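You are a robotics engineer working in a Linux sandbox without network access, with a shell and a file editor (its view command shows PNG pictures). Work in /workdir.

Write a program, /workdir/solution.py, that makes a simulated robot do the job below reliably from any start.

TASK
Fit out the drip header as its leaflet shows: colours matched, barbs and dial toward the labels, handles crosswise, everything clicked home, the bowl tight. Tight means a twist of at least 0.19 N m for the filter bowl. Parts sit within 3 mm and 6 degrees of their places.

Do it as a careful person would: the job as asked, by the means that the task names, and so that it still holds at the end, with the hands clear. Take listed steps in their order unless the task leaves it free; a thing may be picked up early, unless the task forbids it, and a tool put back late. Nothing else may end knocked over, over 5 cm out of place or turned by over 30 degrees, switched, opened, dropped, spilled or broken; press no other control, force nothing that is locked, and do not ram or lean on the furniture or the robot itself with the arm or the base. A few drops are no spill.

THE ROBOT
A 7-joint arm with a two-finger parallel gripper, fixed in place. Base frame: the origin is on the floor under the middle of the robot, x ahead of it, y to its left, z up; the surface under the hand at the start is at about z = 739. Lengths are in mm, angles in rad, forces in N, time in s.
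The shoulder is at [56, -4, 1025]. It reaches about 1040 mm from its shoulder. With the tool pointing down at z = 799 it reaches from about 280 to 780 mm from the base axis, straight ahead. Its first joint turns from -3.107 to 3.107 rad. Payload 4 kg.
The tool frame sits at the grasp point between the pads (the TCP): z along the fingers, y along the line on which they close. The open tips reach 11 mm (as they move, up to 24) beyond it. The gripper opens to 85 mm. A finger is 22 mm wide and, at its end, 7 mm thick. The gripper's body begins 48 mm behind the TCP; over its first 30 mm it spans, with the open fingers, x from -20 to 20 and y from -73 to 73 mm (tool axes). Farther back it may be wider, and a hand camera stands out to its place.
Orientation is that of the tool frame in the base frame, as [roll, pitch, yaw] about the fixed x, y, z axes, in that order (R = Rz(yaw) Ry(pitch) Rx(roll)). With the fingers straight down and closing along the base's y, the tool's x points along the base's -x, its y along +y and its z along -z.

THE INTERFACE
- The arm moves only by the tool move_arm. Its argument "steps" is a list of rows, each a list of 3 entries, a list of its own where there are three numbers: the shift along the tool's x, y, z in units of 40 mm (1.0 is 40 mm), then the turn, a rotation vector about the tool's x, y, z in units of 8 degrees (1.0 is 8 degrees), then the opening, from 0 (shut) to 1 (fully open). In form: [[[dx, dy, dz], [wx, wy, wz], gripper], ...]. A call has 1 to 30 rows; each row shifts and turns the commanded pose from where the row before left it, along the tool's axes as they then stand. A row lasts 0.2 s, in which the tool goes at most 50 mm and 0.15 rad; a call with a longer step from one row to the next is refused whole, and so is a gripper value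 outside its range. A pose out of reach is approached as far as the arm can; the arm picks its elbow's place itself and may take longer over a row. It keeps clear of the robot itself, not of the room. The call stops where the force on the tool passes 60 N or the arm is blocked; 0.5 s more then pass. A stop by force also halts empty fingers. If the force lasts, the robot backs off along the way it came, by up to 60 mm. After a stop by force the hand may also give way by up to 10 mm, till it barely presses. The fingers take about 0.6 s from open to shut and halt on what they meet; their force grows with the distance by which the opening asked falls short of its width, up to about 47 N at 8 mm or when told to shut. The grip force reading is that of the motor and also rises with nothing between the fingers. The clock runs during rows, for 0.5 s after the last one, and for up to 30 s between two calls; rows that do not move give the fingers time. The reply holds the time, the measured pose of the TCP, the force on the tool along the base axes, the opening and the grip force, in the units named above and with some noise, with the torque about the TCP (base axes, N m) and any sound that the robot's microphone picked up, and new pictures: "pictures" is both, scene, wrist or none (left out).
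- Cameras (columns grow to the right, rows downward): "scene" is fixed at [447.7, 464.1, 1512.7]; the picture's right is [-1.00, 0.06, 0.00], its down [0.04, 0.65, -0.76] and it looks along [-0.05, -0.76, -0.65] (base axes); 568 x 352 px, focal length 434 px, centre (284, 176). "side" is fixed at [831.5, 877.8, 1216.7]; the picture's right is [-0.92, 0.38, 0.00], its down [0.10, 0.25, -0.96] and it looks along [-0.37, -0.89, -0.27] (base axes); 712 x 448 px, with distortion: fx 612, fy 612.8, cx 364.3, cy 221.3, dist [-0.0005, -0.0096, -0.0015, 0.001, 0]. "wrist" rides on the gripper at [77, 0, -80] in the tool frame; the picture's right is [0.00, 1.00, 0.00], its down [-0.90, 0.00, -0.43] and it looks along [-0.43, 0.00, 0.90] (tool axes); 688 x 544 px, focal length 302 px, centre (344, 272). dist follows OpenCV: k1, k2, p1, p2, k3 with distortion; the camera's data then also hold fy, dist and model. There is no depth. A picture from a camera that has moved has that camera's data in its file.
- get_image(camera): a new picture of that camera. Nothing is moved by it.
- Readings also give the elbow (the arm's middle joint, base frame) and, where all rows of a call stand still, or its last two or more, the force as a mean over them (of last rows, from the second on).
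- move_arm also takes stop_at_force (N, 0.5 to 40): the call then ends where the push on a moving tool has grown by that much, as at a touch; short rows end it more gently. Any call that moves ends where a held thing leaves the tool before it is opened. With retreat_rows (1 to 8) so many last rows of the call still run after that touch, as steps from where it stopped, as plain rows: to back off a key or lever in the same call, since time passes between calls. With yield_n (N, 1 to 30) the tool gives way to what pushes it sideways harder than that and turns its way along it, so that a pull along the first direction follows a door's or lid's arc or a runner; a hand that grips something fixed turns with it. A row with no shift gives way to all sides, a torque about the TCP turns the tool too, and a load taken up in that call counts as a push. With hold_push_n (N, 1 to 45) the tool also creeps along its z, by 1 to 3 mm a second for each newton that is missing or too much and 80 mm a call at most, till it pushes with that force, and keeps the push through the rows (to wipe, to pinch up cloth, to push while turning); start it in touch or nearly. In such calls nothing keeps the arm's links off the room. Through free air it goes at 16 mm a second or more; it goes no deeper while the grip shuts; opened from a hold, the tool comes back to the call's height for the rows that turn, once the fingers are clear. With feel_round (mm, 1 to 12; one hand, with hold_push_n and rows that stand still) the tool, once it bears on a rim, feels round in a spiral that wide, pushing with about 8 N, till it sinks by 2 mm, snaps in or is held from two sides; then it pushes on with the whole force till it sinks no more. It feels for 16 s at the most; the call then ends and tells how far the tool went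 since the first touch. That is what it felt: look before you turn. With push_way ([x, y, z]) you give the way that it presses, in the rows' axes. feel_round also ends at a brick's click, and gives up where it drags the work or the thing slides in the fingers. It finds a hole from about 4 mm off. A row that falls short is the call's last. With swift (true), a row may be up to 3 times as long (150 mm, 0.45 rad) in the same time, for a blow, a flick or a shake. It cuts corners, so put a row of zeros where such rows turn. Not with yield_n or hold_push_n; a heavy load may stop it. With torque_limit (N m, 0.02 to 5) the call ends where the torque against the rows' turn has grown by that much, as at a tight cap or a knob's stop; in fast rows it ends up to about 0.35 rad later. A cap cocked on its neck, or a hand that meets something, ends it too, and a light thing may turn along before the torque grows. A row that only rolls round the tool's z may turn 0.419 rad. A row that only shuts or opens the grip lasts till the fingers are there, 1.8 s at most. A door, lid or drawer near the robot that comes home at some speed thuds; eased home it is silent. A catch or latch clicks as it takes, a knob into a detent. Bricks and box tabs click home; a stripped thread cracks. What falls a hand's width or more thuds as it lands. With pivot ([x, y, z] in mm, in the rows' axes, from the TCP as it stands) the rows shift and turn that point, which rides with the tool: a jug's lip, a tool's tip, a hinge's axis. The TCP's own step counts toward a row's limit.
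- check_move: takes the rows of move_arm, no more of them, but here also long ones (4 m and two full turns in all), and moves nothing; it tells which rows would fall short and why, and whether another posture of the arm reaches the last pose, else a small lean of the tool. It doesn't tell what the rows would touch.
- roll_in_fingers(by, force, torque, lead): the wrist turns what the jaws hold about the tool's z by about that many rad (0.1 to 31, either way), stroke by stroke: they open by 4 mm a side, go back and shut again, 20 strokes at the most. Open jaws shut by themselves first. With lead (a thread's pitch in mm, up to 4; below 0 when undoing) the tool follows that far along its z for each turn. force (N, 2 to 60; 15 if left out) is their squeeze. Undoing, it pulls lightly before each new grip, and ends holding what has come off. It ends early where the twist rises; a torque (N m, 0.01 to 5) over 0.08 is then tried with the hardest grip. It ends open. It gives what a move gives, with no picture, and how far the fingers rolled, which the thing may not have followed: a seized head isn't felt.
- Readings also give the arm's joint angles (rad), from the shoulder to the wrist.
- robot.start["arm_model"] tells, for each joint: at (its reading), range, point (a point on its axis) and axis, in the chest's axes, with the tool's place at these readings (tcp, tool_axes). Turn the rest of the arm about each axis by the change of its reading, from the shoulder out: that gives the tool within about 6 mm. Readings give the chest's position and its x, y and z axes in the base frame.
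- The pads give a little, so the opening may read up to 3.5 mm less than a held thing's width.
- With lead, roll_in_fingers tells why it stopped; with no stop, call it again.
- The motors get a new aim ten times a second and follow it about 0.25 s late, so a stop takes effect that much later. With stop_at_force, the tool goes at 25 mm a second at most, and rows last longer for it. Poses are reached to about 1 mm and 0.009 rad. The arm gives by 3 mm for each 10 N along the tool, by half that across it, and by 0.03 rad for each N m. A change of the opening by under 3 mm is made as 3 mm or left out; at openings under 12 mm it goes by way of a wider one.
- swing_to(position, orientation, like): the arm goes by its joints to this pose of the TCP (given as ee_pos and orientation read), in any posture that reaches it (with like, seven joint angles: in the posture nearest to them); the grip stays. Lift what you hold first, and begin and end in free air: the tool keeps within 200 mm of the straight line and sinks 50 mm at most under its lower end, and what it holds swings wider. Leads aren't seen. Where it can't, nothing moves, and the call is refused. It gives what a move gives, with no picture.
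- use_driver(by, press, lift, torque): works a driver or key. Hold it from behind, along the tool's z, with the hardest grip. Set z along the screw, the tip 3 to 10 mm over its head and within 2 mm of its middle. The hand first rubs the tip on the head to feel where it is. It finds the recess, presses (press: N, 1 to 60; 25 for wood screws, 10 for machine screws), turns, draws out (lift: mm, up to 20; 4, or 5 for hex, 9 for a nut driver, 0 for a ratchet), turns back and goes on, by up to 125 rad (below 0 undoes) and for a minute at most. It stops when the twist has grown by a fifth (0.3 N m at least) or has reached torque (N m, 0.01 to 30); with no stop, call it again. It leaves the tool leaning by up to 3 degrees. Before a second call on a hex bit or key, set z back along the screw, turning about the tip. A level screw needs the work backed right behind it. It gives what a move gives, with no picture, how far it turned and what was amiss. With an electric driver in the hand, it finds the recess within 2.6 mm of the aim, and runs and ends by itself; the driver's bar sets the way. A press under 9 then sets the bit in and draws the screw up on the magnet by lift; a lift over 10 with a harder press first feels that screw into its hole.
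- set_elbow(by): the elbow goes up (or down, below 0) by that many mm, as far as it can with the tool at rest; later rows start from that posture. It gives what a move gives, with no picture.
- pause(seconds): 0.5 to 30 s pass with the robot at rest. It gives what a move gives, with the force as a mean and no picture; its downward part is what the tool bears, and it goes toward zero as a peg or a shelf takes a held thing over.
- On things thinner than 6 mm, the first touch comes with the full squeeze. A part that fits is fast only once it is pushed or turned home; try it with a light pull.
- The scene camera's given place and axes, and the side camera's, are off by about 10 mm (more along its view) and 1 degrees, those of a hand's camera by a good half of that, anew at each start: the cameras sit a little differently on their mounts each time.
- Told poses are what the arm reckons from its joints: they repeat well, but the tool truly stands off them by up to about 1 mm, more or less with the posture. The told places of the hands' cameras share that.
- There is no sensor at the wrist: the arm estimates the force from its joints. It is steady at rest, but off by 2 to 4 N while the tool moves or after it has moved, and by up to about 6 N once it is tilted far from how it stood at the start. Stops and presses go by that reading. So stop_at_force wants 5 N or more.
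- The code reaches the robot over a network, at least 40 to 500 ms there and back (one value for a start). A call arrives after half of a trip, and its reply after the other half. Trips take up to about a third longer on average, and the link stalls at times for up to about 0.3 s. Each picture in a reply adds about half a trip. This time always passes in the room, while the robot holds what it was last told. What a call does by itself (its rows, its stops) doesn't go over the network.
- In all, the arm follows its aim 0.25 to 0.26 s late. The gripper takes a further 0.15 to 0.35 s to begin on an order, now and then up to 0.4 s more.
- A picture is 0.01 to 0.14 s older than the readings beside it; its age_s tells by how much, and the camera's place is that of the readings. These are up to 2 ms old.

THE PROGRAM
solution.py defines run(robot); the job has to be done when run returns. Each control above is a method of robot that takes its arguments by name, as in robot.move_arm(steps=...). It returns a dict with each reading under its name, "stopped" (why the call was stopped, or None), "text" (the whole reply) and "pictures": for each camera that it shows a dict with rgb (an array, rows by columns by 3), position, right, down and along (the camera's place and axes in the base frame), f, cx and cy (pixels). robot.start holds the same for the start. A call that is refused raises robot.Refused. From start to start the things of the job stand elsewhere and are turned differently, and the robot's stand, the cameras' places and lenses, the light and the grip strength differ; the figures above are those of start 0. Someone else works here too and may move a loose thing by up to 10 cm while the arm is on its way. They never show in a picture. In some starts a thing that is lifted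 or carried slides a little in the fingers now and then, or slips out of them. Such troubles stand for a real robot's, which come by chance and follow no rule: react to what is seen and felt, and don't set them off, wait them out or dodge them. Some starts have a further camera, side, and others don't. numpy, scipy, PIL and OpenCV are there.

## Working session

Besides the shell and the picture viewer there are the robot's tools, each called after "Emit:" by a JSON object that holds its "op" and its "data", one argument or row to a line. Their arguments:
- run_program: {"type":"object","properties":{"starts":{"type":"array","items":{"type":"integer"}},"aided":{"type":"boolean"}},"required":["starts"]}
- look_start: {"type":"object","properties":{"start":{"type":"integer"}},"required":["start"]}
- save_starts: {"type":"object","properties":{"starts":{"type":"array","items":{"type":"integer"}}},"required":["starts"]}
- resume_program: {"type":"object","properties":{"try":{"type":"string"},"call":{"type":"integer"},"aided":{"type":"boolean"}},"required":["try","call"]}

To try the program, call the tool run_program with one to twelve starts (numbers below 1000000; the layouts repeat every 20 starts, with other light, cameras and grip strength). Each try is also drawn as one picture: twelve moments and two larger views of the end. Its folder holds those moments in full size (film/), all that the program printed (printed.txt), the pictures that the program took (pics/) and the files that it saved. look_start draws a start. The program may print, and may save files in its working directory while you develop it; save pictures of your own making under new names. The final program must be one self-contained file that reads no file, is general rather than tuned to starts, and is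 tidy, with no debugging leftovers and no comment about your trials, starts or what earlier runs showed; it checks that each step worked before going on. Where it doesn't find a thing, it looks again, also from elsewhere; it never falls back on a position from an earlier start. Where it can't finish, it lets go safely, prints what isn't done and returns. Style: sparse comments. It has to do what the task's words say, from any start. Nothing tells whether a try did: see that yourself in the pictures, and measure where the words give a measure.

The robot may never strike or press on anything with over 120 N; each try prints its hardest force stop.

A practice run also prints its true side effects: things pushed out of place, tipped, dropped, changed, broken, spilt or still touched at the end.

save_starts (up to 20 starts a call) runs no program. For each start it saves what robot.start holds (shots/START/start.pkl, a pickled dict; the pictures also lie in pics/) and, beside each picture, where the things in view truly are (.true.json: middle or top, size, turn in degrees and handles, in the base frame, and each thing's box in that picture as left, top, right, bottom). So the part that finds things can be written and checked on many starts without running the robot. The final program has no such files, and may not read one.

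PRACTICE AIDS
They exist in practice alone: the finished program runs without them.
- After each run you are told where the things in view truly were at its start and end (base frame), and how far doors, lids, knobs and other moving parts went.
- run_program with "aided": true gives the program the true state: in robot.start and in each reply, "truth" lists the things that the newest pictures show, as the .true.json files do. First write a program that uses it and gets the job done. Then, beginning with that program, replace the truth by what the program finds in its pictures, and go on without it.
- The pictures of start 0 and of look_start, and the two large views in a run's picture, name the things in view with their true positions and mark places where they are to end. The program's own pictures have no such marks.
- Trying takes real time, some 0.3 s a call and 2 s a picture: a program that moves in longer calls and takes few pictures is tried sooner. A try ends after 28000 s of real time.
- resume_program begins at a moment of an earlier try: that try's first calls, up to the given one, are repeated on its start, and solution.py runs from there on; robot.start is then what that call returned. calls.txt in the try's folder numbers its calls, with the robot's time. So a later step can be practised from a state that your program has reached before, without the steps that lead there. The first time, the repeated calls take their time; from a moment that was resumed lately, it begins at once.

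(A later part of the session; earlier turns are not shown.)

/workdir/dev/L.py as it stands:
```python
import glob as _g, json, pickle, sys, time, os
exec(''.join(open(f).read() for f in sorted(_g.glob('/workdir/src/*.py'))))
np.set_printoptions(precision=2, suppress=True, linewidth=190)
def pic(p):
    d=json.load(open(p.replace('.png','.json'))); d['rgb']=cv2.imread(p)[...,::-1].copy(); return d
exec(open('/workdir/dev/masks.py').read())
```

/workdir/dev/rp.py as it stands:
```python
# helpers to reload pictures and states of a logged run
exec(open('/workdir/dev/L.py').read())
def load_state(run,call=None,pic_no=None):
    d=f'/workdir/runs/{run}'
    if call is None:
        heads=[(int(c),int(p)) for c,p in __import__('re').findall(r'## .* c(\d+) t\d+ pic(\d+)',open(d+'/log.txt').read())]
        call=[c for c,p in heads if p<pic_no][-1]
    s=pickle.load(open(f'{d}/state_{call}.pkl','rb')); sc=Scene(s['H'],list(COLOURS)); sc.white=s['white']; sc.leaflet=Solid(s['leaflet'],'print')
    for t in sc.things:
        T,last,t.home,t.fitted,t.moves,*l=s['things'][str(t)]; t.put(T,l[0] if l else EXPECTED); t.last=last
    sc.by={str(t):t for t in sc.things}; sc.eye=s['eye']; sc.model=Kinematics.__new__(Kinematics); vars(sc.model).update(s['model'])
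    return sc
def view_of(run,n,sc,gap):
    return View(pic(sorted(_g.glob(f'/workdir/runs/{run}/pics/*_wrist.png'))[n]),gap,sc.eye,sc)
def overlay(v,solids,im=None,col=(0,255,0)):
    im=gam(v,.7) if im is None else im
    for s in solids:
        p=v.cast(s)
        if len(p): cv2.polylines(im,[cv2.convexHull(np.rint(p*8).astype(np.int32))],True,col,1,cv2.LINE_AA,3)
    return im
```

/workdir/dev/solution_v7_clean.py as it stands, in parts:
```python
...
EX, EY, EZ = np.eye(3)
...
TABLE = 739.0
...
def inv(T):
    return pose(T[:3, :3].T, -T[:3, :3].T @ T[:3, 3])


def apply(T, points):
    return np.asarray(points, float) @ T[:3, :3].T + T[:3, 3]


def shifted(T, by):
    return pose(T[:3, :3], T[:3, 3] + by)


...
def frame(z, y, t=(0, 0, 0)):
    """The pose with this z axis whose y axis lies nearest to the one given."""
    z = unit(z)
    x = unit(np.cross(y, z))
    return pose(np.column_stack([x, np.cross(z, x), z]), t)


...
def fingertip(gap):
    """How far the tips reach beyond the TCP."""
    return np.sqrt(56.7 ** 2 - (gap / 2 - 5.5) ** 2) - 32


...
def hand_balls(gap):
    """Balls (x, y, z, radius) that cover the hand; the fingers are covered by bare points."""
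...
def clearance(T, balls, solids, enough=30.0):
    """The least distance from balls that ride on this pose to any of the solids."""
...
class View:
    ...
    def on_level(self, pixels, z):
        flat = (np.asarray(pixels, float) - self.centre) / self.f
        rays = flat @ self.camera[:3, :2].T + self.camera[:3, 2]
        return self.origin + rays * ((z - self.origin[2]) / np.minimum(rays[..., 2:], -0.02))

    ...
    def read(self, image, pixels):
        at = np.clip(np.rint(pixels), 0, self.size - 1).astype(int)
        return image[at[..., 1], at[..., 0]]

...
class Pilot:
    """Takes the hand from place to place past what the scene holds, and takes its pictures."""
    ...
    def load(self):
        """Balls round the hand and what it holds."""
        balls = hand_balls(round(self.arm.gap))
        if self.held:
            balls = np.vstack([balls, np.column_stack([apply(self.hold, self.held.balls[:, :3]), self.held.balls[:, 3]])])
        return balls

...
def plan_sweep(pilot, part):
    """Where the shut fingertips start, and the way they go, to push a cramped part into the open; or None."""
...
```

```bash
cd /workdir; sed -n 43,92p runs/027_start97/log.txt | cut -c1-260; sed -n 180,212p runs/027_start97/calls.txt | cut -c1-260; ls runs/027_start97/pics | sed -n 60,80p
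```

```text
## yellow cartridge c113 t227 pic21 cpu46
  plan yellow cartridge F3.8 15/15 w14 tcp[-6.2 -3.6 45.4] open32 up1.00 cpu2.5
  hover pic22 moved [ 1.3  0.1 -0. ] apart 1.3 score 0.85  
  down pic23 moved [ 0.2 -0.1 -0. ] apart 0.2 score 0.85  
  picked gap 14.1 edges 272
  way rows 28 low 109/160 turn 31 far 335
  HIGH yellow cartridge
    c126 t248 foot [340.  235.  237.4] F [0. 0. 1.] gap 0.0 heard: thud | stopped in row 9: the held thing left the tool; the commanded pose is now the measured one
  TROUBLE <run_path>.Trouble: the arm stopped on its way: stopped in row 9: the held thing left the tool; the commanded pose is now the measured one @ ['new', 'advance', 'carry_out', 'carry', 'go_near', 'new', 'travel']
  let go 237.6
## blue cartridge c127 t249 pic24 cpu49
  STUDY yellow cartridge pic25-27 t265 cpu1 0.93>0.93 [318. 216.   7.] rv[ 87.  -28.8 -25.9] up-0.01 apart 66 
  plan blue cartridge F1.6 0/0 w14 tcp[ 0.   0.  45.9] open32 up1.00 cpu1.2
  hover pic28 moved [-0.  -0.7 -0. ] apart 0.7 score 0.81  
  down pic29 moved [-0.1  0.1 -0. ] apart 0.2 score 0.75  
  picked gap 14.1 edges 165
  way rows 21 low 29/109 turn 3 far 319
  hold pic31  
    c149 t291 ('stop_at_force', 16) foot [323.8  -0.2  62.8] F [-0. -1. -0.] gap 14.1 stopped in row 13: the force on the tool changed by as much as was asked; the commanded pose now lies on the row's line, as far along as the tool got
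  in foot 63.0
    c150 t293 ('hold_push_n', 18) foot [324.   -0.2  59.6] F [-3.  0. 16.] gap 14.1 
    c151 t295 ('hold_push_n', 5) foot [324.1  -0.2  59.4] F [-2.  0.  6.] gap 14.1 
  let go -0.2
  measure pic33 0.92 [323.7   0.2  59.2] rv[-0.  -0.  89.7] 
## blue cartridge c156 t300 pic33 cpu52
    c170 t321 ('hold_push_n', 28) tcp [324.7  -0.1 103.1] F [-3.  1. 27.] gap 13.7 
    c171 t323 ('hold_push_n', 5) tcp [324.7   0.2 103.1] F [-0. -0.  4.] gap 13.7 
    c178 t336 ('stop_at_force', 7) tcp [323.8   0.2 113.8] F [-1. -1.  1.] gap 0.0 stopped in row 15: the force on the tool changed by as much as was asked; the commanded pose now lies on the row's line, as far along as the tool got
    c179 t338 ('hold_push_n', 15) tcp [323.8   0.1 113.6] F [-3. -1. 15.] gap 0.0 
    c180 t340 ('hold_push_n', 5) tcp [323.9   0.2 113.7] F [-2. -1.  4.] gap 0.0 
  pressed foot 58.8 click False
  -> blue cartridge home True fitted True
## yellow cartridge c181 t341 pic33 cpu53
  plan yellow cartridge none up-0.01 cpu2.2
  plan yellow cartridge none up-0.01 cpu2.2
  SWEEP yellow cartridge [25.5 25.5  0. ] tilt 51.6
## yellow cartridge c190 t366 pic33 cpu59
  STUDY yellow cartridge pic34-36 t385 cpu1 0.91>0.92 [318.  216.1   6.8] rv[ 84.5 -31.8 -22. ] up0.01 apart 36 
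  plan yellow cartridge none up0.01 cpu2.2
  plan yellow cartridge none up0.01 cpu2.0
  SWEEP yellow cartridge [25.5 25.5  0. ] tilt 51.6
## yellow cartridge c210 t411 pic36 cpu67
  update pic38 red handle apart 95 up 1.0>1.0 
  STUDY yellow cartridge pic37-39 t432 cpu1 0.91>0.92 [299.5 189.8   6.6] rv[ 30.2 107.5 104.7] up-0.01 apart 68 
  plan yellow cartridge none up-0.01 cpu1.0
  plan yellow cartridge none up-0.01 cpu1.1
  plan yellow cartridge none up-0.01 cpu1.3
  SWEEP yellow cartridge [25.5 25.5  0. ] tilt 51.6
## yellow cartridge c230 t458 pic39 cpu74
  update pic41 yellow cartridge apart 35 up -0.0>-0.0 
180 339.6 s move_arm
181 340.7 s move_arm
182 348.3 s move_arm
183 354.2 s move_arm
184 355.4 s move_arm
185 356.4 s move_arm
186 358.6 s move_arm
187 361.9 s move_arm
188 363.6 s move_arm
189 365.1 s move_arm
190 366.2 s move_arm
191 367.4 s move_arm
192 370.1 s move_arm
193 373.7 s swing_to
194 375.2 s move_arm
195 375.4 s get_image
196 376.7 s move_arm
197 380.2 s move_arm
198 381.1 s move_arm
199 381.4 s get_image
200 384.6 s move_arm
201 384.8 s get_image
202 392.7 s move_arm
203 398.7 s move_arm
204 399.8 s move_arm
205 400.9 s move_arm
206 403.2 s move_arm
207 406.5 s move_arm
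208 408.2 s move_arm
209 409.7 s move_arm
210 410.8 s move_arm
211 412.1 s move_arm
212 416.9 s move_arm
160_wrist.png
162_wrist.json
162_wrist.png
167_wrist.json
167_wrist.png
171_wrist.json
171_wrist.png
174_wrist.json
174_wrist.png
182_wrist.json
182_wrist.png
185_wrist.json
185_wrist.png
228_wrist.json
228_wrist.png
232_wrist.json
232_wrist.png
234_wrist.json
234_wrist.png
250_wrist.json
250_wrist.png
```

```bash
cd /workdir; cat > /tmp/v97.py <<'E'
exec(open('/workdir/dev/rp.py').read())
run='027_start97'
sc=load_state(run,181)
ims=[]
for n in (25,26,27,34):
    v=view_of(run,n,sc,32)
    p=sc.by['yellow cartridge']
    im=overlay(v,p.solids); im=overlay(v,[sc.leaflet],im,(255,0,255))
    ims.append(im)
cv2.imwrite('/tmp/m.png',np.vstack([np.hstack(ims[:2]),np.hstack(ims[2:])]))
print(apply(inv(sc.header),sc.leaflet.corners), p.last, sc.header)
E
OMP_NUM_THREADS=1 python3 /tmp/v97.py
```

```text
[[-131.19  224.24    1.44]
 [-104.84  371.44  263.82]
 [-130.88  225.95    0.45]
 [-104.53  373.14  262.83]
 [ 285.84  147.7     2.5 ]
 [ 312.19  294.89  264.88]
 [ 286.16  149.41    1.51]
 [ 312.5   296.6   263.89]
 [ -95.08  420.94   -0.94]
 [ 321.95  344.4     0.13]] [715.64 -58.49 746.05] [[ -0.     1.     0.   512.79]
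 [ -1.    -0.     0.   250.31]
 [  0.     0.     1.   739.17]
 [  0.     0.     0.     1.  ]]
```

View /tmp/m.png

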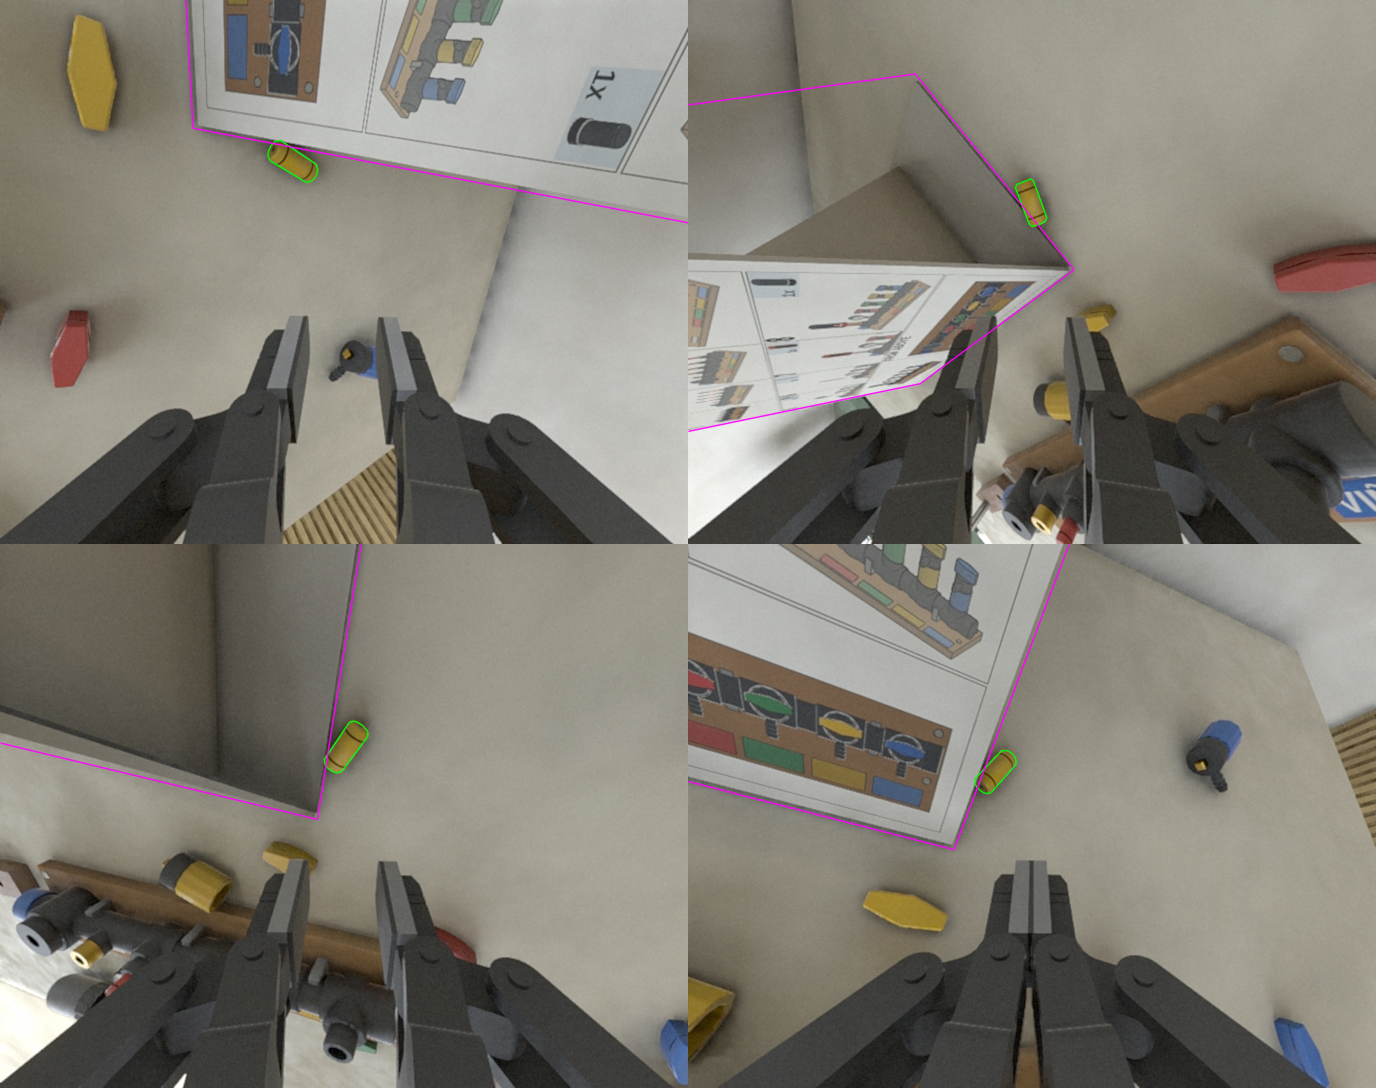

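```bash
cd /workdir; cat dev/h_log.py | head -150; grep -c "HIGH" runs/027_start*/log.txt; grep -c "way rows" runs/027_start*/log.txt | tr '\n' ' '; grep -h -B1 "HIGH" runs/027_start*/log.txt | grep -v "^--" | paste - - | cut -c1-120
```

```text
import pickle, os, time, re, traceback
np.set_printoptions(precision=1, suppress=True, linewidth=220)
NAMES={'cartridge':'flow cartridge','tap':'line tap','handle':'tap handle','gauge':'pressure gauge','spine':'filter spine','disc pack':'filter disc pack','bowl':'filter bowl'}
class D: log=None; t=0; n=0; pic=0; truth={}; P=None; quiet=False
def tname(p): return (p.colour+' ' if p.colour in COLOURS else '')+NAMES.get(p.name,p.name)
def log(*a):
    if D.log: print(*[f'{x:.1f}' if isinstance(x,(float,np.floating)) else x for x in a],file=D.log,flush=True)
def hv(v): return np.asarray(v,float)@D.P.scene.header[:3,:3]
def vs_truth(p,T=None):
    T=p.pose if T is None else T; t=D.truth.get(tname(p))
    if not t or T is None: return ''
    c=apply(T,(p.corners.max(0)+p.corners.min(0))/2); hy=heading(D.P.scene.header[:3,0])/DEG
    return f"[err {hv(c-t['centre'])} true {apply(inv(D.P.scene.header),t['centre'])} yaw {wrap(t['yaw']-hy,360):.0f} tilt {t['tilt']}]"
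def rel(T):
    F=inv(D.P.scene.header)@T; return f'{F[:3,3]} rv{rotvec(F[:3,:3])/DEG}'
class Spy:
    def __init__(s,r): s.r=r; s.start=r.start; s.Refused=r.Refused
    def __getattr__(s,name):
        def call(**k):
            try: x=getattr(s.r,name)(**k)
            except s.Refused as e: D.n+=1; log('    REFUSED',name,str(e)[:30],*([D.P.arm.joints.round(2).tolist(),np.round(k['like'],2).tolist()] if name=='swing_to' else [])); raise
            D.n+=1; D.t=x.get('time',D.t)
            if name=='get_image': D.pic+=1; D.truth={t['name']:t for t in x.get('truth',[])}
            extra=' | '.join(l for l in x.get('text','').split('\n') if l and not re.match(r'(time|ee_pos|orientation|wrist_force|ft_torque|finger_gap|grasp_force|joint|elbow|chest|mean force|picture)',l))
            opts={a:b for a,b in k.items() if a in('stop_at_force','hold_push_n','feel_round','torque','torque_limit')}
            if name!='get_image' and (x.get('stopped') or 'heard' in extra or 'hold_push_n' in k or name=='roll_in_fingers'):
                T=pose(Rotation.from_euler('xyz',x['orientation']).as_matrix(),x['ee_pos']); P=D.P
                log(f'    c{D.n} t{D.t:.0f}',*opts.items(),'foot' if P.held else 'tcp',apply(inv(P.scene.header),(T@P.hold if P.held else T)[:3,3]) if P.scene else '','F',np.array(x['wrist_force']).round(),'gap',x['finger_gap'],extra[:200])
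            return x
        return call
def wrapm(cls,name,after=None,before=None):
    old=getattr(cls,name)
    def new(self,*a,**k):
        b=before(self,*a) if before else None
        x=old(self,*a,**k)
        if after: after(self,x,b,*a)
        return x
    setattr(cls,name,new)
def state():
    sc=D.P.scene
    return dict(model=D.P.model,H=sc.header,eye=D.P.eye,white=sc.white,leaflet=sc.leaflet.corners,opening=D.P.arm.opening,
                things={str(t):(t.pose,t.last,getattr(t,'home',0),getattr(t,'fitted',0),getattr(t,'moves',0),t.lead) for t in sc.things})
def b_adv(self,p):
    log(f'## {p} c{D.n} t{D.t:.0f} pic{D.pic} cpu{time.process_time():.0f}')
    if not D.quiet: s=state(); s['model']=vars(s['model']); pickle.dump(s,open(f'state_{D.n}.pkl','wb'))
wrapm(Job,'advance',lambda self,x,b,p:log('  ->',p,'home',p.home,'fitted',p.fitted) if p.home else None,b_adv)
_plan_for=plan_for
def plan_for(pilot,p):
    t=time.process_time(); pl=_plan_for(pilot,p)
    log('  plan',p,'none' if not pl else f'{"F" if pl.final else "s"}{pl.cost:.1f} {tilt_of(p.pose@pl.grasp.approach)/DEG:.0f}/{tilt_of(pl.place.goal@pl.grasp.tool)/DEG:.0f} w{pl.grasp.width} tcp{pl.grasp.tool[:3,3]} open{pl.place.opening}',f'up{p.pose[2,2]:.2f} cpu{time.process_time()-t:.1f}')
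    return pl
def a_follow(self,x,b,p,T,view,afresh):
    sc=self.scene
    log('  hover' if afresh else '  down',f'pic{D.pic}','LOST' if p.pose is None else f'moved {hv(p.last-apply(b,p.middle))} apart {p.apart(b,p.pose):.1f} score {sc.judge(p,p.pose,sc.sights(p,p.pose,[view]))[0]:.2f}',vs_truth(p),'REPLAN' if x is None else '')
wrapm(Hand,'follow',a_follow,lambda self,p,*a:p.pose)
def a_pick(self,x,b,p,g): log(f'  picked gap {self.arm.gap} edges {len(self.imprint.points)}' if x else '  not picked')
wrapm(Hand,'pick',a_pick)
def a_imp(self,x,b,view,judge):
    p=D.P.held
    if x is None: return log(f'  hold pic{D.pic} UNSEEN',vs_truth(p,view.tool@self.hold))
    log(f'  hold pic{D.pic}','' if x is self.hold else f'SLID {apply(x,p.middle)-apply(self.hold,p.middle)} {rotvec(x[:3,:3]@self.hold[:3,:3].T)/DEG}',vs_truth(p,view.tool@x))
wrapm(Imprint,'find',a_imp)
wrapm(Hand,'sweep',before=lambda self,p,T,st:log('  SWEEP',p,hv(st),'tilt',tilt_of(T)/DEG))
_study=study
def study(pilot,t):
    a,c,T0=D.pic,time.process_time(),t.pose; _study(pilot,t)
    log(f'  STUDY {t} pic{a+1}-{D.pic} t{D.t:.0f} cpu{time.process_time()-c:.0f}',getattr(D,'st',''),'LOST' if t.pose is None else f'{rel(t.pose)} up{t.pose[2,2]:.2f} apart {t.apart(T0,t.pose):.0f}',vs_truth(t,T0 if t.pose is None else None)); D.st=''
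wrapm(Scene,'study',lambda self,x,b,p,v,r:setattr(D,'st',f'{r[0]:.2f}>{x[0]:.2f}'))
wrapm(Hand,'is_in',lambda self,x,b,g,d:log('  in' if x else '  NOT in','foot',self.foot()))
wrapm(Hand,'press',lambda self,x,b,p,e:log('  pressed foot',x,'click',self.arm.clicked))
wrapm(Hand,'let_go',before=lambda self,T,o:log('  let go',self.foot()-(T[2,3]-TABLE)))
wrapm(Hand,'square',lambda self,x,b,pl:log('  SQUARED',b,'->',self.scene.twist(pl.part)/DEG,self.arm.stopped),lambda self,pl:self.scene.twist(pl.part)/DEG)
def a_measure(self,x,b,p,views): log(f'  measure pic{D.pic} {x[0]:.2f}',rel(x[1]),vs_truth(p,x[1]))
wrapm(Scene,'verify',a_measure)
def a_update(self,x,b,view,*w):
    for t,(T,l) in zip(self.things,b):
        if t.pose is not T or t.lead!=l: log(f'  update pic{D.pic}',t,'DOUBT' if t.pose is T else 'found' if T is None else f'apart {t.apart(T,t.pose):.0f} up {T[2,2]:.1f}>{t.pose[2,2]:.1f}',vs_truth(t))
wrapm(Scene,'update',a_update,lambda self,*a:[(t.pose,t.lead) for t in self.things])
def b_recover(self): log('  TROUBLE',re.sub(r'\s+',' ',traceback.format_exc().strip().split('\n')[-1]),'@',[f.name for f in traceback.extract_tb(__import__('sys').exc_info()[2])][1:])
wrapm(Job,'recover',before=b_recover)
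wrapm(Pilot,'__init__',before=lambda self,r:setattr(D,'P',self))
wrapm(Job,'do',before=lambda self:log(f'surveyed t{D.t:.0f} missing',[str(t) for t in self.scene.things if t.pose is None]))
def a_low(self,x,b,goal):
    balls=self.load(); low=[lowest(T,balls)-TABLE for T in x]; D.low=f'rows {len(x)} low {np.median(low):.0f}/{max(low):.0f} turn {np.linalg.norm(rotvec((inv(x[0])@x[-1])[:3,:3]))/DEG:.0f} far {np.linalg.norm((x[0]-x[-1])[:2,3]):.0f}'; log('  way',D.low)
if hasattr(Pilot,'low_way'): wrapm(Pilot,'low_way',a_low)
wrapm(Pilot,'travel',before=lambda self,j:self.held and log('  HIGH',self.held))
wrapm(Pilot,'edge_away',before=lambda self:log('  EDGE',clearance(self.arm.tool,self.load(),self.obstacles(self.held))))
runs/027_start100/log.txt:1
runs/027_start101/log.txt:0
runs/027_start102/log.txt:0
runs/027_start103/log.txt:0
runs/027_start104/log.txt:2
runs/027_start105/log.txt:0
runs/027_start106/log.txt:1
runs/027_start107/log.txt:0
runs/027_start108/log.txt:0
runs/027_start97/log.txt:1
runs/027_start98/log.txt:0
runs/027_start99/log.txt:1
runs/027_start100/log.txt:23 runs/027_start101/log.txt:22 runs/027_start102/log.txt:25 runs/027_start103/log.txt:24 runs/027_start104/log.txt:23 runs/027_start105/log.txt:23 runs/027_start106/log.txt:22 runs/027_start107/log.txt:32 runs/027_start108/log.txt:22 runs/027_start97/log.txt:4 runs/027_start98/log.txt:21 runs/027_start99/log.txt:24   way rows 20 low 21/22 turn 103 far 154	  HIGH green tap
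  way rows 19 low 21/22 turn 95 far 23	  HIGH blue tap
  way rows 18 low 79/107 turn 91 far 206	  HIGH gauge
  way rows 120 low 596/1019 turn 11 far 468	  HIGH yellow cartridge
  way rows 28 low 109/160 turn 31 far 335	  HIGH yellow cartridge
  way rows 24 low 22/24 turn 126 far 16	  HIGH bowl
```

```bash
cd /workdir; cat dev/sim.py; cat src/35_parts.py | sed -n 1,233p
```

```text
# offline stand-in: sim.py [-v] [-t] starts...   (-t: troubles)
exec(open('/workdir/dev/L.py').read())
import traceback
RGB={'wood':(120,75,45),'black':(48,52,58),'grey':(75,85,97),'white':(215,222,235),'pale':(205,212,225),'red':(170,35,35),'green':(30,130,60),'yellow':(190,155,25),'blue':(35,75,170),'orange':(205,90,25),'print':(170,178,190)}
LOOSE={'cartridge':59,'tap':60,'handle':112,'gauge':58.5,'spine':59.5,'disc pack':70,'bowl':67}
def load_scene(s,noise=0,rng=None):
    H,eye,white,L,th=pickle.load(open(f'/workdir/dev/scene_{s}.pkl','rb')); sc=Scene(H,list(COLOURS)); sc.leaflet=Solid(L,'print'); sc.white=np.array([140,140,128.])
    for t in sc.things:
        T=th[str(t)][0]
        if not isinstance(t,Spine): T=shifted(T,(TABLE-apply(T,t.corners)[:,2].min())*EZ)
        t.put(shifted(T,rng.normal(0,noise,3)*[1,1,0]) if noise else T,EXPECTED)
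    return sc,eye
class Sim:
    class Refused(Exception): pass
    def __init__(s,n,troubles=False,verbose=False):
        s.start=pickle.load(open(f'/workdir/shots/{n%20}/start.pkl','rb')); s.K=Kinematics(s.start); s.q=np.array(s.start['joint angles']); s.gap=85.; s.t=0
        s.W,s.eye=load_scene(n); s.held=None; s.rng=np.random.default_rng(n); s.tr=troubles; s.v=verbose; s.home=set(); s.notes=[]; s.pics=0; s.moved=set(); s.heard=''
    def note(s,*a):
        m=' '.join(map(str,a)); 
        if not s.notes or s.notes[-1].split('|')[0]!=m.split('|')[0]: s.notes.append(m); log('   !',m)
    def rep(s,st=None):
        T=s.K.forward(s.q); h,s.heard=s.heard,''
        return {'ee_pos':T[:3,3],'orientation':Rotation.from_matrix(T[:3,:3]).as_euler('xyz'),'joint angles':s.q.copy(),'finger_gap':s.gap,'wrist_force':[0,0,0],'ft_torque':[0,0,0],'stopped':st,'text':h,'time':s.t}
    def get_image(s,camera):
        s.t+=.3; s.pics+=1; T=s.K.forward(s.q); C=T@s.eye; M=T@MOUNT; o=C[:3,3]; f=302; h,w=272,344
        u,v=np.meshgrid((np.arange(w)*2+.5-343.5)/f,(np.arange(h)*2+.5-271.5)/f); rays=np.stack([u,v,u*0+1],-1)@C[:3,:3].T
        depth=np.where(rays[...,2]<-.01,(TABLE-o[2])/np.minimum(rays[...,2],-.01),1e5); im=np.where(s.W.on_table(o+rays*depth[...,None],-12)[...,None],[140,140,128.],[190,190,190.])
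        own=[(x,t) for t in s.W.things for x in t.solids]+[(x,None) for x in s.W.fixed+s.W.labels+[s.W.leaflet]+placed(finger_solids(round(s.gap)),T)]
        for so,t in own:
            c=(so.corners-o)@C[:3,:3]
            if c[:,2].max()<5: continue
            if c[:,2].min()<5: x0,x1,y0,y1=0,w,0,h
            else:
                p=(c[:,:2]/c[:,2:]*f+[344,272])/2; x0,y0=np.clip(p.min(0)-1,0,[w,h]).astype(int); x1,y1=np.clip(p.max(0)+2,0,[w,h]).astype(int)
            if x1<=x0 or y1<=y0: continue
            r=rays[y0:y1,x0:x1]; d=so.crossing(o,o+r.reshape(-1,3)).reshape(r.shape[:2]); m=(d<depth[y0:y1,x0:x1])&(d>0)
            if not m.any(): continue
            col=np.ones((m.sum(),1))*RGB[so.colour]
            if t is not None and t.shadings:
                P=apply(inv(t.pose),o+r[m]*d[m,None])
                if isinstance(t,Bowl): col[P[:,2]<28]*=.75
                if isinstance(t,Spine): col[(P[:,2]>20)&(P[:,2]<80)&(np.arctan2(P[:,1],P[:,0])%(np.pi/2)<.4)]*=.35
                if isinstance(t,Handle): col[(P[:,2]<.1)&(np.abs(P[:,:2]).max(1)<3.7)]*=.4
            depth[y0:y1,x0:x1][m]=d[m]; im[y0:y1,x0:x1][m]=col
        im=cv2.GaussianBlur(cv2.resize(im.astype(np.uint8),(688,544)),(0,0),.8); s.im=im
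        truth=[{'name':tname(t),'centre':apply(t.pose,(t.corners.max(0)+t.corners.min(0))/2),'yaw':heading(t.pose[:3,0])/DEG,'tilt':round(np.arccos(np.clip(t.pose[2,2],-1,1))/DEG)} for t in s.W.parts]
        return {'truth':truth,'time':s.t,'pictures':{'wrist':{'rgb':im,'position':M[:3,3],'right':M[:3,0],'down':M[:3,1],'along':M[:3,2],'f':f,'cx':344,'cy':272}}}
    def floor(s,p,P):
        off=apply(inv(s.W.header),P[:3,3])-[p.x,0,0]; d=np.hypot(*off[:2])
        if P[2,2]>.98 and d<10: return TABLE+((p.seat if p in s.home else LOOSE[p.name]) if d<1.3 or off[2]<p.rim-2 else p.rim)
        return TABLE+P[2,3]-apply(P,p.corners)[:,2].min()
    def fall(s,p):
        spot=p.last*[1,1,0]+TABLE*EZ
        for k in range(200):
            T=p.resting(p.rests[s.rng.integers(len(p.rests))] if not isinstance(p,(Gauge,Tap,Bowl,Spine)) else p.rests[1],s.rng.uniform(0,6.3),spot+s.rng.normal(0,40+k,3)*[1,1,0])
            if s.W.on_table(T[:3,3],30) and clearance(T,p.balls,s.W.solids(p))>8: break
        p.put(T)
    def visit(s,q):
        T=s.K.forward(q); s.q=q
        if isinstance(s.held,(Pack,Cartridge)) and (T@s.hold)[2,2]<-.5: s.hold=s.held.flipped(s.hold)
        if s.held: s.held.put(T@s.hold)
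        for name,sol in [('fixed',s.W.fixed+[s.W.leaflet])]+[(str(t),t.solids) for t in s.W.things if t is not s.held]:
            c=clearance(T,hand_balls(round(s.gap)),sol,1)
            if c<(-.2 if s.gap>1 else -2): s.note('hand hits',name,'|',round(c,1),'t',round(s.t))
            if s.held and not(np.hypot(*(s.held.pose[:2,3]-s.W.seat(s.held)[:2,3]))<6 or isinstance(s.held,Spine) and 'rack' in name):
                c=clearance(s.held.pose,s.held.balls,sol,1)
                if c<-1: s.note(s.held,'hits',name,'|',round(c,1),'t',round(s.t))
        if lowest(T,hand_balls(round(s.gap)))<TABLE-.3: s.note('hand hits table |',round(lowest(T,hand_balls(round(s.gap)))-TABLE,1),round(s.t))
        if s.tr:
            for p in s.W.near(T[:3,3],170,s.held):
                if p not in s.moved and not isinstance(p,Spine):
                    s.moved.add(p)
                    if s.rng.random()<.12:
                        for k in range(50):
                            N=p.on_spot(turn(s.rng.uniform(0,6.3))@p.pose,p.last*[1,1,0]+TABLE*EZ+level(s.rng.uniform(0,6.3))*s.rng.uniform(40,100))
                            if s.W.on_table(N[:3,3],40) and clearance(N,p.balls,s.W.solids(p))>15: p.put(N); s.note('MOVED',p); break
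            if s.held and s.held.pose[2,3]>TABLE+100 and T[2,3]>TABLE+140 and not s.W.in_seat(s.held,s.held.pose):
                r=s.rng.random()
                if r<.004: p,s.held=s.held,None; s.gap=0; s.fall(p); s.note('DROPPED',p); return 'the held thing left the tool'
                if r<.008: s.hold=pose(t=-T[2,:3]*[1,0,1]*s.rng.uniform(2,5))@turn(s.rng.normal(0,.04),EY)@s.hold; s.note('SLID',s.held)
    def swing_to(s,position,orientation,like):
        a,b=s.q,np.array(like); d=np.abs(b-a).max(); s.t+=2+d/.45
        for q in np.linspace(a,b,int(d*8)+2)[1:]:
            if st:=s.visit(q): return s.rep(st)
        return s.rep()
    def pause(s,seconds): s.t+=seconds; return s.rep()
    def fingers(s,g,T):
        if s.held and g>s.gap+2:
            p,s.held=s.held,None; z=s.floor(p,p.pose)
            if s.W.in_seat(p,p.pose): p.put(frame(EZ,p.pose[:3,1],[*s.W.seat(p)[:2,3],p.pose[2,3] if isinstance(p,Cartridge) else z]))
            elif p.pose[2,3]-z>6: s.note('let fall',p,round(p.pose[2,3]-z)); s.fall(p)
            else: p.put(p.on_spot(frame(EZ,p.pose[:3,1]) if p.pose[2,2]>.95 else p.pose,p.last*[1,1,0]+TABLE*EZ))
        if not s.held and g<s.gap-2:
            for p in s.W.parts:
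                for l in p.grips+([GripLine(p.middle-7*EX,p.middle+7*EX,p.height,[EZ])] if p.end_face else []) if p.pose is not None else ():
                    P=apply(inv(T)@p.pose,np.linspace(l.start,l.end,20)); tip=fingertip(l.width); m=(np.abs(P[:,0])<12)&(P[:,2]<tip+1)&(P[:,2]>tip-38)&(np.abs(P[:,1])<s.gap/2-l.width/2+1)
                    if m.any() and g<l.width and (l.ways is None or max(abs((inv(T)@p.pose)[1,:3]@w) for w in l.ways)>.95):
                        s.held,s.hold=p,inv(T)@p.pose; s.hold[1,3]-=P[m,1].mean(); s.gap=l.width-1.2; s.home.discard(p); return
        if not s.held: s.gap=g
    def bottom(s,T):
        "how far the tool may sink"
        if s.held: P=T@s.hold; return P[2,3]-s.floor(s.held,P),s.held
        for p in s.W.parts:
            tip=apply(T,(0,0,fingertip(s.gap)-1.3))
            if abs(s.gap-p.press_gap)<2 and s.W.in_seat(p,p.pose) and np.hypot(*(tip-p.pose[:3,3])[:2])<4 and abs(tip[2]-p.pose[2,3]-p.height+p.stem)<9: return tip[2]-p.pose[2,3]-p.height+p.stem,p
        return 1e3,None
    def move_arm(s,steps,stop_at_force=None,hold_push_n=None,feel_round=None,**k):
        assert 1<=len(steps)<=30
        T=s.K.forward(s.q); s.t+=.8
        for d,w,g in steps:
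            assert np.linalg.norm(d)*40<=50 and np.linalg.norm(w)*8*DEG<=.15 and 0<=g<=1,(d,w)
            if hold_push_n: d=[0,0,0]
            N=T@pose(rot(np.array(w)*8*DEG),np.array(d)*40); s.t+=max(.2,np.linalg.norm(d)*40/25 if stop_at_force else 0); st=None
            if hold_push_n:
                if feel_round and s.held:
                    off=(s.W.seat(s.held)[:3,3]-(N@s.hold)[:3,3])*[1,1,0]; s.t+=3
                    if np.linalg.norm(off)<feel_round+1: N=shifted(N,off)
                room,p=s.bottom(N)
                if p and hold_push_n>=28 and room<3 and s.W.in_seat(p,p.pose) and p not in s.home:
                    s.home.add(p); s.heard='heard: snap' if p.clicks else ''
                    if not s.held: p.put(shifted(p.pose,(p.seat+TABLE-p.pose[2,3])*EZ))
                N=shifted(N,-min(s.bottom(N)[0],40 if feel_round else 6)*EZ)
            room,p=s.bottom(N)
            if room<-.1 and N[2,3]<T[2,3]-.01:
                N=shifted(N,-room*EZ); st='force'
                if not stop_at_force: s.note('unguarded contact',p,round(room,1))
            if isinstance(s.held,Bowl) and s.W.in_seat(s.held,s.held.pose) and s.held.pose[2,3]<TABLE+67.5 and N[2,3]>T[2,3]+1: return s.rep('force')
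            T=N; q=s.K.track(s.q,T)
            if q is None: s.note('row short |',round(s.t)); return s.rep('short')
            s.fingers(g*85,T)
            if st:=s.visit(q) or st: return s.rep(st)
        return s.rep()
    def roll_in_fingers(s,**k):
        s.t+=80; b=s.W.parts[-1]; b.put(shifted(b.pose,(TABLE+59-b.pose[2,3])*EZ)); s.home.add(b); return s.rep('the twist at the wrist rose')
exec(open('/workdir/dev/h_log.py').read())
def one(n,tr,v):
    r=Sim(n,tr,v); D.log=open(f'/tmp/sim_{n}.txt','w'); D.quiet=True; D.n=D.pic=0
    P=Pilot(Spy(r)); P.scene,P.eye=load_scene(n,1.0,r.rng); P.watching=True; t0=time.process_time()
    try:
        with contextlib.redirect_stdout(open(os.devnull,'w')): Job(P).do()
    except Exception: traceback.print_exc()
    bad=[str(p) for p in r.W.parts if not(r.W.true_to_seat(p) and (p in r.home or isinstance(p,Pack)))]
    L=open(f'/tmp/sim_{n}.txt').read()
    odd=collections.Counter(m[:60] for m in re.findall(r'plan (.*? (?:none|F(?:[4-9]|\d\d)\.\d \S+|s(?:9|\d\d)\.\d \S+))',L)+re.findall(r'Trouble: (.*) @',L)+re.findall('EDGE|HIGH .*|not picked|SLID|pressed|update|STUDY|SWEEP|LOST',L))
    print(f'== {n} t{r.t:.0f} cpu{time.process_time()-t0:.0f} pics{r.pics}','BAD '+str(bad[:3]) if bad else 'ok',dict(odd),[x for x in r.notes if not re.match(r'hand hits \w+ tap . -[01]',x)][:12],flush=True)
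    return r,P
if __name__=='__main__':
    for n in [int(a) for a in sys.argv[1:] if a.isdigit()]: r,P=one(n,'-t' in sys.argv,'-v' in sys.argv)


SIDEWAYS = turn(np.pi / 2, EX)
DIAL = pose(t=(0, 0, 47.5)) @ SIDEWAYS
# The lead in score that a thing's known pose has over any other that a single view suggests.
GLIMPSED, EXPECTED, STUDIED = 0.0, 0.08, 0.3
# A grip line runs through a part between these two points; the pads close on it, along one of its ways or any way.
GripLine = collections.namedtuple('GripLine', 'start end width ways cost', defaults=(None, 0))
# Two patches of a thing that tell which way round it is: the percentile of brightness to compare, and its least log ratio.
Shading = collections.namedtuple('Shading', 'dark light percentile ratio')


def band(radius, low, high):
    """Points on a band round the z axis, and their normals."""
    normals = np.array([level(a) for a in np.arange(0, 2 * np.pi, 0.06)])
    return radius * normals + np.resize(np.linspace(low, high, 4), len(normals))[:, None] * EZ, normals


def underside(xs, ys):
    return np.array(list(itertools.product(xs, ys, [0]))), -EZ


def dial_patch(side):
    """Points on the gauge's dial (1), rim (0) or back (-1), and their normals."""
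    points, normals = (band(11, 11 * side, 11 * side)[0], side * EZ) if side else band(22.5, -5, 5)
    return apply(DIAL, points), normals @ DIAL[:3, :3].T


class Thing:
    """A thing's frame has its origin at the foot and z up its axis. It rests at one of its (tilt, spin) in degrees."""
    rests, base = [(0, 0)], EZ  # it rests firmly on a face across the base axis
    turns = 0  # how many turns about its axis look alike; 0 for a round thing
    least = 0.45  # the score from which it counts as found
    shadings, trust = [], 0.05  # the weight of a view that shows them

    def __init__(self, colour):
        self.colour, self.body = colour, self.build(colour)
        self.middle = middle_of(self.body)
        self.corners = np.vstack([solid.corners for solid in self.body])
        self.radius = np.linalg.norm(self.corners - self.middle, axis=1).max()
        self.balls = balls_round(self.body)
        self.last, self.mirages = None, []  # where its middle was last seen, and where it only seemed to be
        self.misses = []  # the tool's poses that failed to lift it
        self.put(None, GLIMPSED)

    def put(self, T, lead=None):
        self.pose, self.solids = T, [] if T is None else placed(self.body, T)
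        self.lead = self.lead if lead is None else lead
        if T is not None:
            self.last = apply(T, self.middle)

    @contextlib.contextmanager
    def taken_away(self):
        T = self.pose
        self.put(None)
        yield
        self.put(T)

    def on_spot(self, T, spot):
        """This pose, shifted so that the middle is over a spot and the lowest corner on it."""
        return shifted(T, spot - [*apply(T, self.middle)[:2], apply(T, self.corners)[:, 2].min()])

    def resting(self, rest, yaw, spot):
        return self.on_spot(turn(yaw) @ turn(rest[0] * DEG, EX) @ turn(rest[1] * DEG), spot)

    def settled(self, T):
        """This pose, tipped over to the nearest rest."""
        count, up = self.turns or 180, T[2, :3]
        ups = [(turn(tilt * DEG, EX) @ turn(spin * DEG + 2 * np.pi * k / count))[2, :3]
               for tilt, spin in self.rests for k in range(count)]
        nearest = max(ups, key=lambda other: other @ up)
        return T @ turn(angle_between(nearest, up), unit(np.cross(nearest, up)))

    def flipped(self, T):
        return T @ pose(t=self.corners[:, 2].max() * EZ) @ turn(np.pi, EX)

    def shadings_at(self, T):
        return self.shadings

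    def attitudes(self):
        """Poses that are turned every which way."""
        spins = np.arange(8 // self.turns if self.turns else 1) * np.pi / 4
        return [turn(yaw) @ turn(tilt, EX) @ turn(spin) for tilt in np.arange(9) * np.pi / 8 for spin in spins
                for yaw in np.linspace(0, 2 * np.pi, int(15 * np.sin(tilt)) + 1, endpoint=False)]

    def yaws(self, rest):
        count = 24 if rest[0] % 180 else 24 // self.turns if self.turns else 1
        return np.arange(count) * np.pi / 12

    def apart(self, A, B):
        """How far two poses of it differ, at its ends and, unless it is round, at its sides."""
        ends = np.array([(0, 0, 0), (0, 0, self.corners[:, 2].max()), (self.turns and 20, 0, 0)])
        return min(np.linalg.norm(apply(A @ turn(2 * np.pi * k / max(self.turns, 1)), ends) - apply(B, ends), axis=1).max()
                   for k in range(max(self.turns, 1)))

    def __str__(self):
        return f'{self.colour} {self.name}' if self.colour in COLOURS else self.name


class LongRack(Thing):
    name, turns = 'long rack', 2

    @staticmethod
    def build(colour):
        return [box((-94, 94), (-22, 22), (0, 19), colour)]


class ShortRack(Thing):
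    name, turns = 'short rack', 2

    @staticmethod
    def build(colour):
        return [box((-65, 65), (-22, 22), (0, 19), colour)]


class Part(Thing):
    """Fitted, a part is turned as the header's frame is, with its foot at x and the height of its seat.

    On the way down its foot passes the top of what it goes over, and then the rim of the fit.
    """
    stands, clicks = True, True
    pushes, presses = (20, 30), (30, 38, 45)  # the forces that may drive it home, in the grip and with the fingertips
    drag, feel = 0, 11  # the friction of the fit, and the push with which to feel for it
    depths, play = (5, 5), 8  # how far under the rim its foot counts as in, before and after feeling, and how far aside
    slant, press_gap, stem = 15 * DEG, 0, 0
    lays = [(90, 0)]  # how it may be laid down on its side
    sides, leeway = (), 0.1  # from where across the header to check how it is turned, and how much less it may score there
    flats, end_face = 24, 0  # the sides on which pads may close, and the radius of ends that it can be taken by

    def __init__(self, colour, x):
        super().__init__(colour)
        self.x, self.home, self.fitted = x, False, False
        self.moves, self.stalls = 0, 0  # how often it has been set down, and set right in its seat


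class Cartridge(Part):
    name, height, over, rim, seat = 'cartridge', 32, 73, 73, 58.5
    clicks, pushes, presses, drag, end_face = False, (18,), (15,), 8, 7
    rests = [(0, 0), (90, 0)]
    grips = [GripLine((0, 0, 2), (0, 0, 30), 14)]

    @staticmethod
    def build(colour):
        return [lathe([(5.5, 0), (7, 2), (7, 30), (5.5, 32)], colour, 16)]


class Tap(Part):
    name, height, over, rim, seat, turns, flats = 'tap', 61, 91, 73, 59, 1, 12
    pushes, press_gap, stem, sides = (), 14, 9, (0,)  # it can't be turned once home, so it is checked first
    rests = [(0, 0)] + [(90, spin) for spin in (74, -74, 110, -110, 145, -145, 180)]
    lays = [(90, spin) for spin in (180, 74, -74)]
    grips = [GripLine((0, 0, 1), (0, 0, 33), 34)]

    @staticmethod
    def build(colour):
        return [rod(17.2, 0, 34, colour, 12, np.pi / 12), rod(16, 34, 52, 'black'),
                box((-3.5, 3.5), (-3.5, 3.5), (52, 61), 'yellow'),
                rod(4.5, 15, 38, 'black', 12).at(pose(t=(0, 0, 43)) @ SIDEWAYS)]


class Handle(Part):
    name, height, over, rim, seat, turns = 'handle', 17, 120, 120, 111, 2
    rests, sides = [(0, 0), (90, 11), (90, -11), (180, 0)], (0,)
    shadings = [Shading(underside((-1.5, 0, 1.5), (-1.5, 0, 1.5)), underside((-13, -9, 9, 13), (-1.5, 1.5)), 50, 0.2)]
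    grips = [GripLine((0, 0, 0), (0, 0, 17), 16, [EY]), GripLine((0, 0, 0), (0, 0, 17), 40, [EX], 1)]

    @staticmethod
    def build(colour):
        plan = [(i * x, j * y) for x, y in ((20, 4.1), (1, 7.8)) for i in (-1, 1) for j in (-1, 1)]
        return [Solid([(x, y, z) for x, y in plan for z in (0, 17)], colour)]


class Gauge(Part):
    name, height, over, rim, seat, turns = 'gauge', 70, 71, 71, 57.5, 1
    stands, base, pushes, feel, play = False, EY, (20, 30, 40), 8, 4.5
    rests = [(90, 0), (90, 180)] + [(tilt, spin) for tilt in (75, 100, 135, 165) for spin in (90, -90)]
    lays, sides, leeway = [(90, 0), (75, 90), (75, -90)], (0, -130), 0.25
    shadings, trust = [Shading(dial_patch(0), dial_patch(1), 50, 0.45), Shading(dial_patch(-1), dial_patch(0), 50, -0.45)], 0.3
    grips = [GripLine((0, 0, 30), (0, 0, 66), 22, [EY]),
             GripLine((0, -11, 47.5), (0, 11, 47.5), 45, [rot(k * 25 * DEG * EY) @ EX for k in range(-2, 3)], 1)]

    @staticmethod
    def build(colour):
        return [rod(22.5, -11, 11, colour, 32).at(DIAL), rod(20, 11, 11.2, 'white').at(DIAL),
                rod(8.7, 15.5, 26, 'yellow', 6), rod(5, 0, 15.5, 'yellow', 12)]

    def flipped(self, T):
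        return T @ turn(np.pi)

    def shadings_at(self, T):
        """A back that faces the light is brighter than the rim, as the dial is."""
        return self.shadings if abs(T[2, 1]) < 0.5 else []


class Spine(Part):
    name, height, over, rim, seat = 'spine', 92, 70, 70, 58
    least, slant = 0.3, 25 * DEG
    rests = [(0, 0), (90, 0)]
    shadings = [Shading(band(7.5, 23, 28), band(7.5, 13.5, 18), 12, 0.2)]
    grips = [GripLine((0, 0, 4), (0, 0, 88), 15)]

    @staticmethod
    def build(colour):
        return [lathe([(7.5, 0), (7.5, 87), (5, 91.9)], 'pale', 16), rod(5, 91.9, 92, colour, 16)]


class Pack(Part):
    name, height, over, rim, seat = 'disc pack', 64, 150, 150, 70
    clicks, pushes, presses, press_gap, end_face = False, (12,), (15,), 22, 14
    rests = [(0, 0), (90, 0)]
    grips = [GripLine((0, 0, 1), (0, 0, 63), 36)]

    @staticmethod
    def build(colour):
        return [rod(18, 0, 64, colour)]


class Bowl(Part):
    name, height, over, rim, seat = 'bowl', 107, 150, 70, 59
    clicks, pushes, presses, depths = False, (), (15,), (1.3, -4)
    rests = [(0, 0), (92, 0)]
    shadings = [Shading(band(28, 10, 24), band(25, 80, 95), 50, 0.0)]
    grips = [GripLine((0, 0, 30), (0, 0, 98), 50)]

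    @staticmethod
    def build(colour):
        return [rod(28, 0, 28, colour), lathe([(25, 28), (25, 98), (22, 103.6), (8, 107)], colour)]


def job_parts(colours):
    """All parts in the leaflet's order, for outlets whose labels have these colours."""
    return ([kind(colour, x) for kind in (Cartridge, Tap, Handle) for colour, x in zip(colours, OUTLET_X)]
            + [Gauge('black', GAUGE_X), Spine('white', 0), Pack('orange', 0), Bowl('grey', 0)])
```

```bash
cd /workdir; cat > /tmp/s97.py <<'E'
exec(open('/workdir/dev/rp.py').read())
run='027_start97'
sc=load_state(run,181)
class R: start=pickle.load(open('/workdir/shots/17/start.pkl','rb'))
P=Pilot(R); P.scene=sc; P.model=P.arm.model=sc.model; P.eye=sc.eye
p=sc.by['yellow cartridge']
print('shoulder',P.model.shoulder,'r',np.hypot(*(p.last-P.model.shoulder)[:2]))
t=time.time(); s=plan_sweep(P,p); print(time.time()-t)
if s:
    T,st=s; H=inv(sc.header)
    print((H@T)[:3], st@sc.header[:3,:3], apply(H,p.last))
    print([round(clearance(shifted(T,st*k/12),hand_balls(0),p.solids,5),1) for k in range(13)])
    print('tip',apply(H@T,[(x,y,fingertip(0)) for x in (-11,11) for y in (-7,7)]))
E
OMP_NUM_THREADS=1 python3 /tmp/s97.py; grep -h "SWEEP" runs/*/log.txt | wc -l;  grep -l "SWEEP" runs/*/log.txt
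```

```text
shoulder [  60.2   -0.1 1024.8] r 658.0365664024329
2.7008543014526367
[[  0.55  -0.63  -0.55 326.51]
 [ -0.32  -0.77   0.55 185.16]
 [ -0.77  -0.13  -0.62  29.28]] [25.45 25.46  0.  ] [308.79 202.88   6.87]
[np.float64(1.4), np.float64(1.9), np.float64(2.4), np.float64(2.9), np.float64(3.4), np.float64(3.8), np.float64(4.1), np.float64(4.3), np.float64(4.6), 5, 5, 5, 5]
tip [[311.3  207.57  23.49]
 [302.55 196.8   21.69]
 [323.4  200.59   6.49]
 [314.64 189.81   4.69]]
21
runs/012_start2/log.txt
runs/013_start55/log.txt
runs/027_start97/log.txt
```

```bash
cd /workdir; cat > /tmp/v97b.py <<'E'
exec(open('/workdir/dev/rp.py').read())
run='027_start97'
sc=load_state(run,181)
c=sc.leaflet.corners
o=(c[0]+c[4])/2; L=frame(EZ,np.cross(EZ,c[4]-c[0]),[*o[:2],TABLE])
for n,px in ((26,[(900-688,168),(975-688,262),(918-688,78),(1070-688,268)]),(27,[(215,560-544),(218,770-544),(318,818-544),(358,560-544)])):
    v=view_of(run,n,sc,32)
    print(apply(inv(L),v.on_level(np.array(px,float),TABLE+2)))
v=view_of(run,26,sc,32); a=cv2.resize(gam(v,.6)[40:300,130:420],None,fx=2.4,fy=2.4,interpolation=cv2.INTER_CUBIC)
v=view_of(run,27,sc,32); b=cv2.resize(gam(v,.6)[40:300,130:420],None,fx=2.4,fy=2.4,interpolation=cv2.INTER_CUBIC)
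cv2.imwrite('/tmp/m.png',np.hstack([a,b]))
E
OMP_NUM_THREADS=1 python3 /tmp/v97b.py; grep -i -A12 "leaflet" shots/17/pics/*side*.true.json shots/17/pics/*scene*.true.json 2>/dev/null | head -40; ls shots/17 shots/17/pics
```

```text
[[124.3  183.2    2.  ]
 [123.2   63.37   2.  ]
 [212.92 194.03   2.  ]
 [210.13   2.44   2.  ]]
[[128.32 142.34   2.  ]
 [127.32  14.41   2.  ]
 [212.76   0.71   2.  ]
 [212.4  151.22   2.  ]]
shots/17:
pics
start.pkl

shots/17/pics:
000_scene.json
000_scene.png
000_scene.true.json
000_side.json
000_side.png
000_side.true.json
000_wrist.json
000_wrist.png
000_wrist.true.json
```

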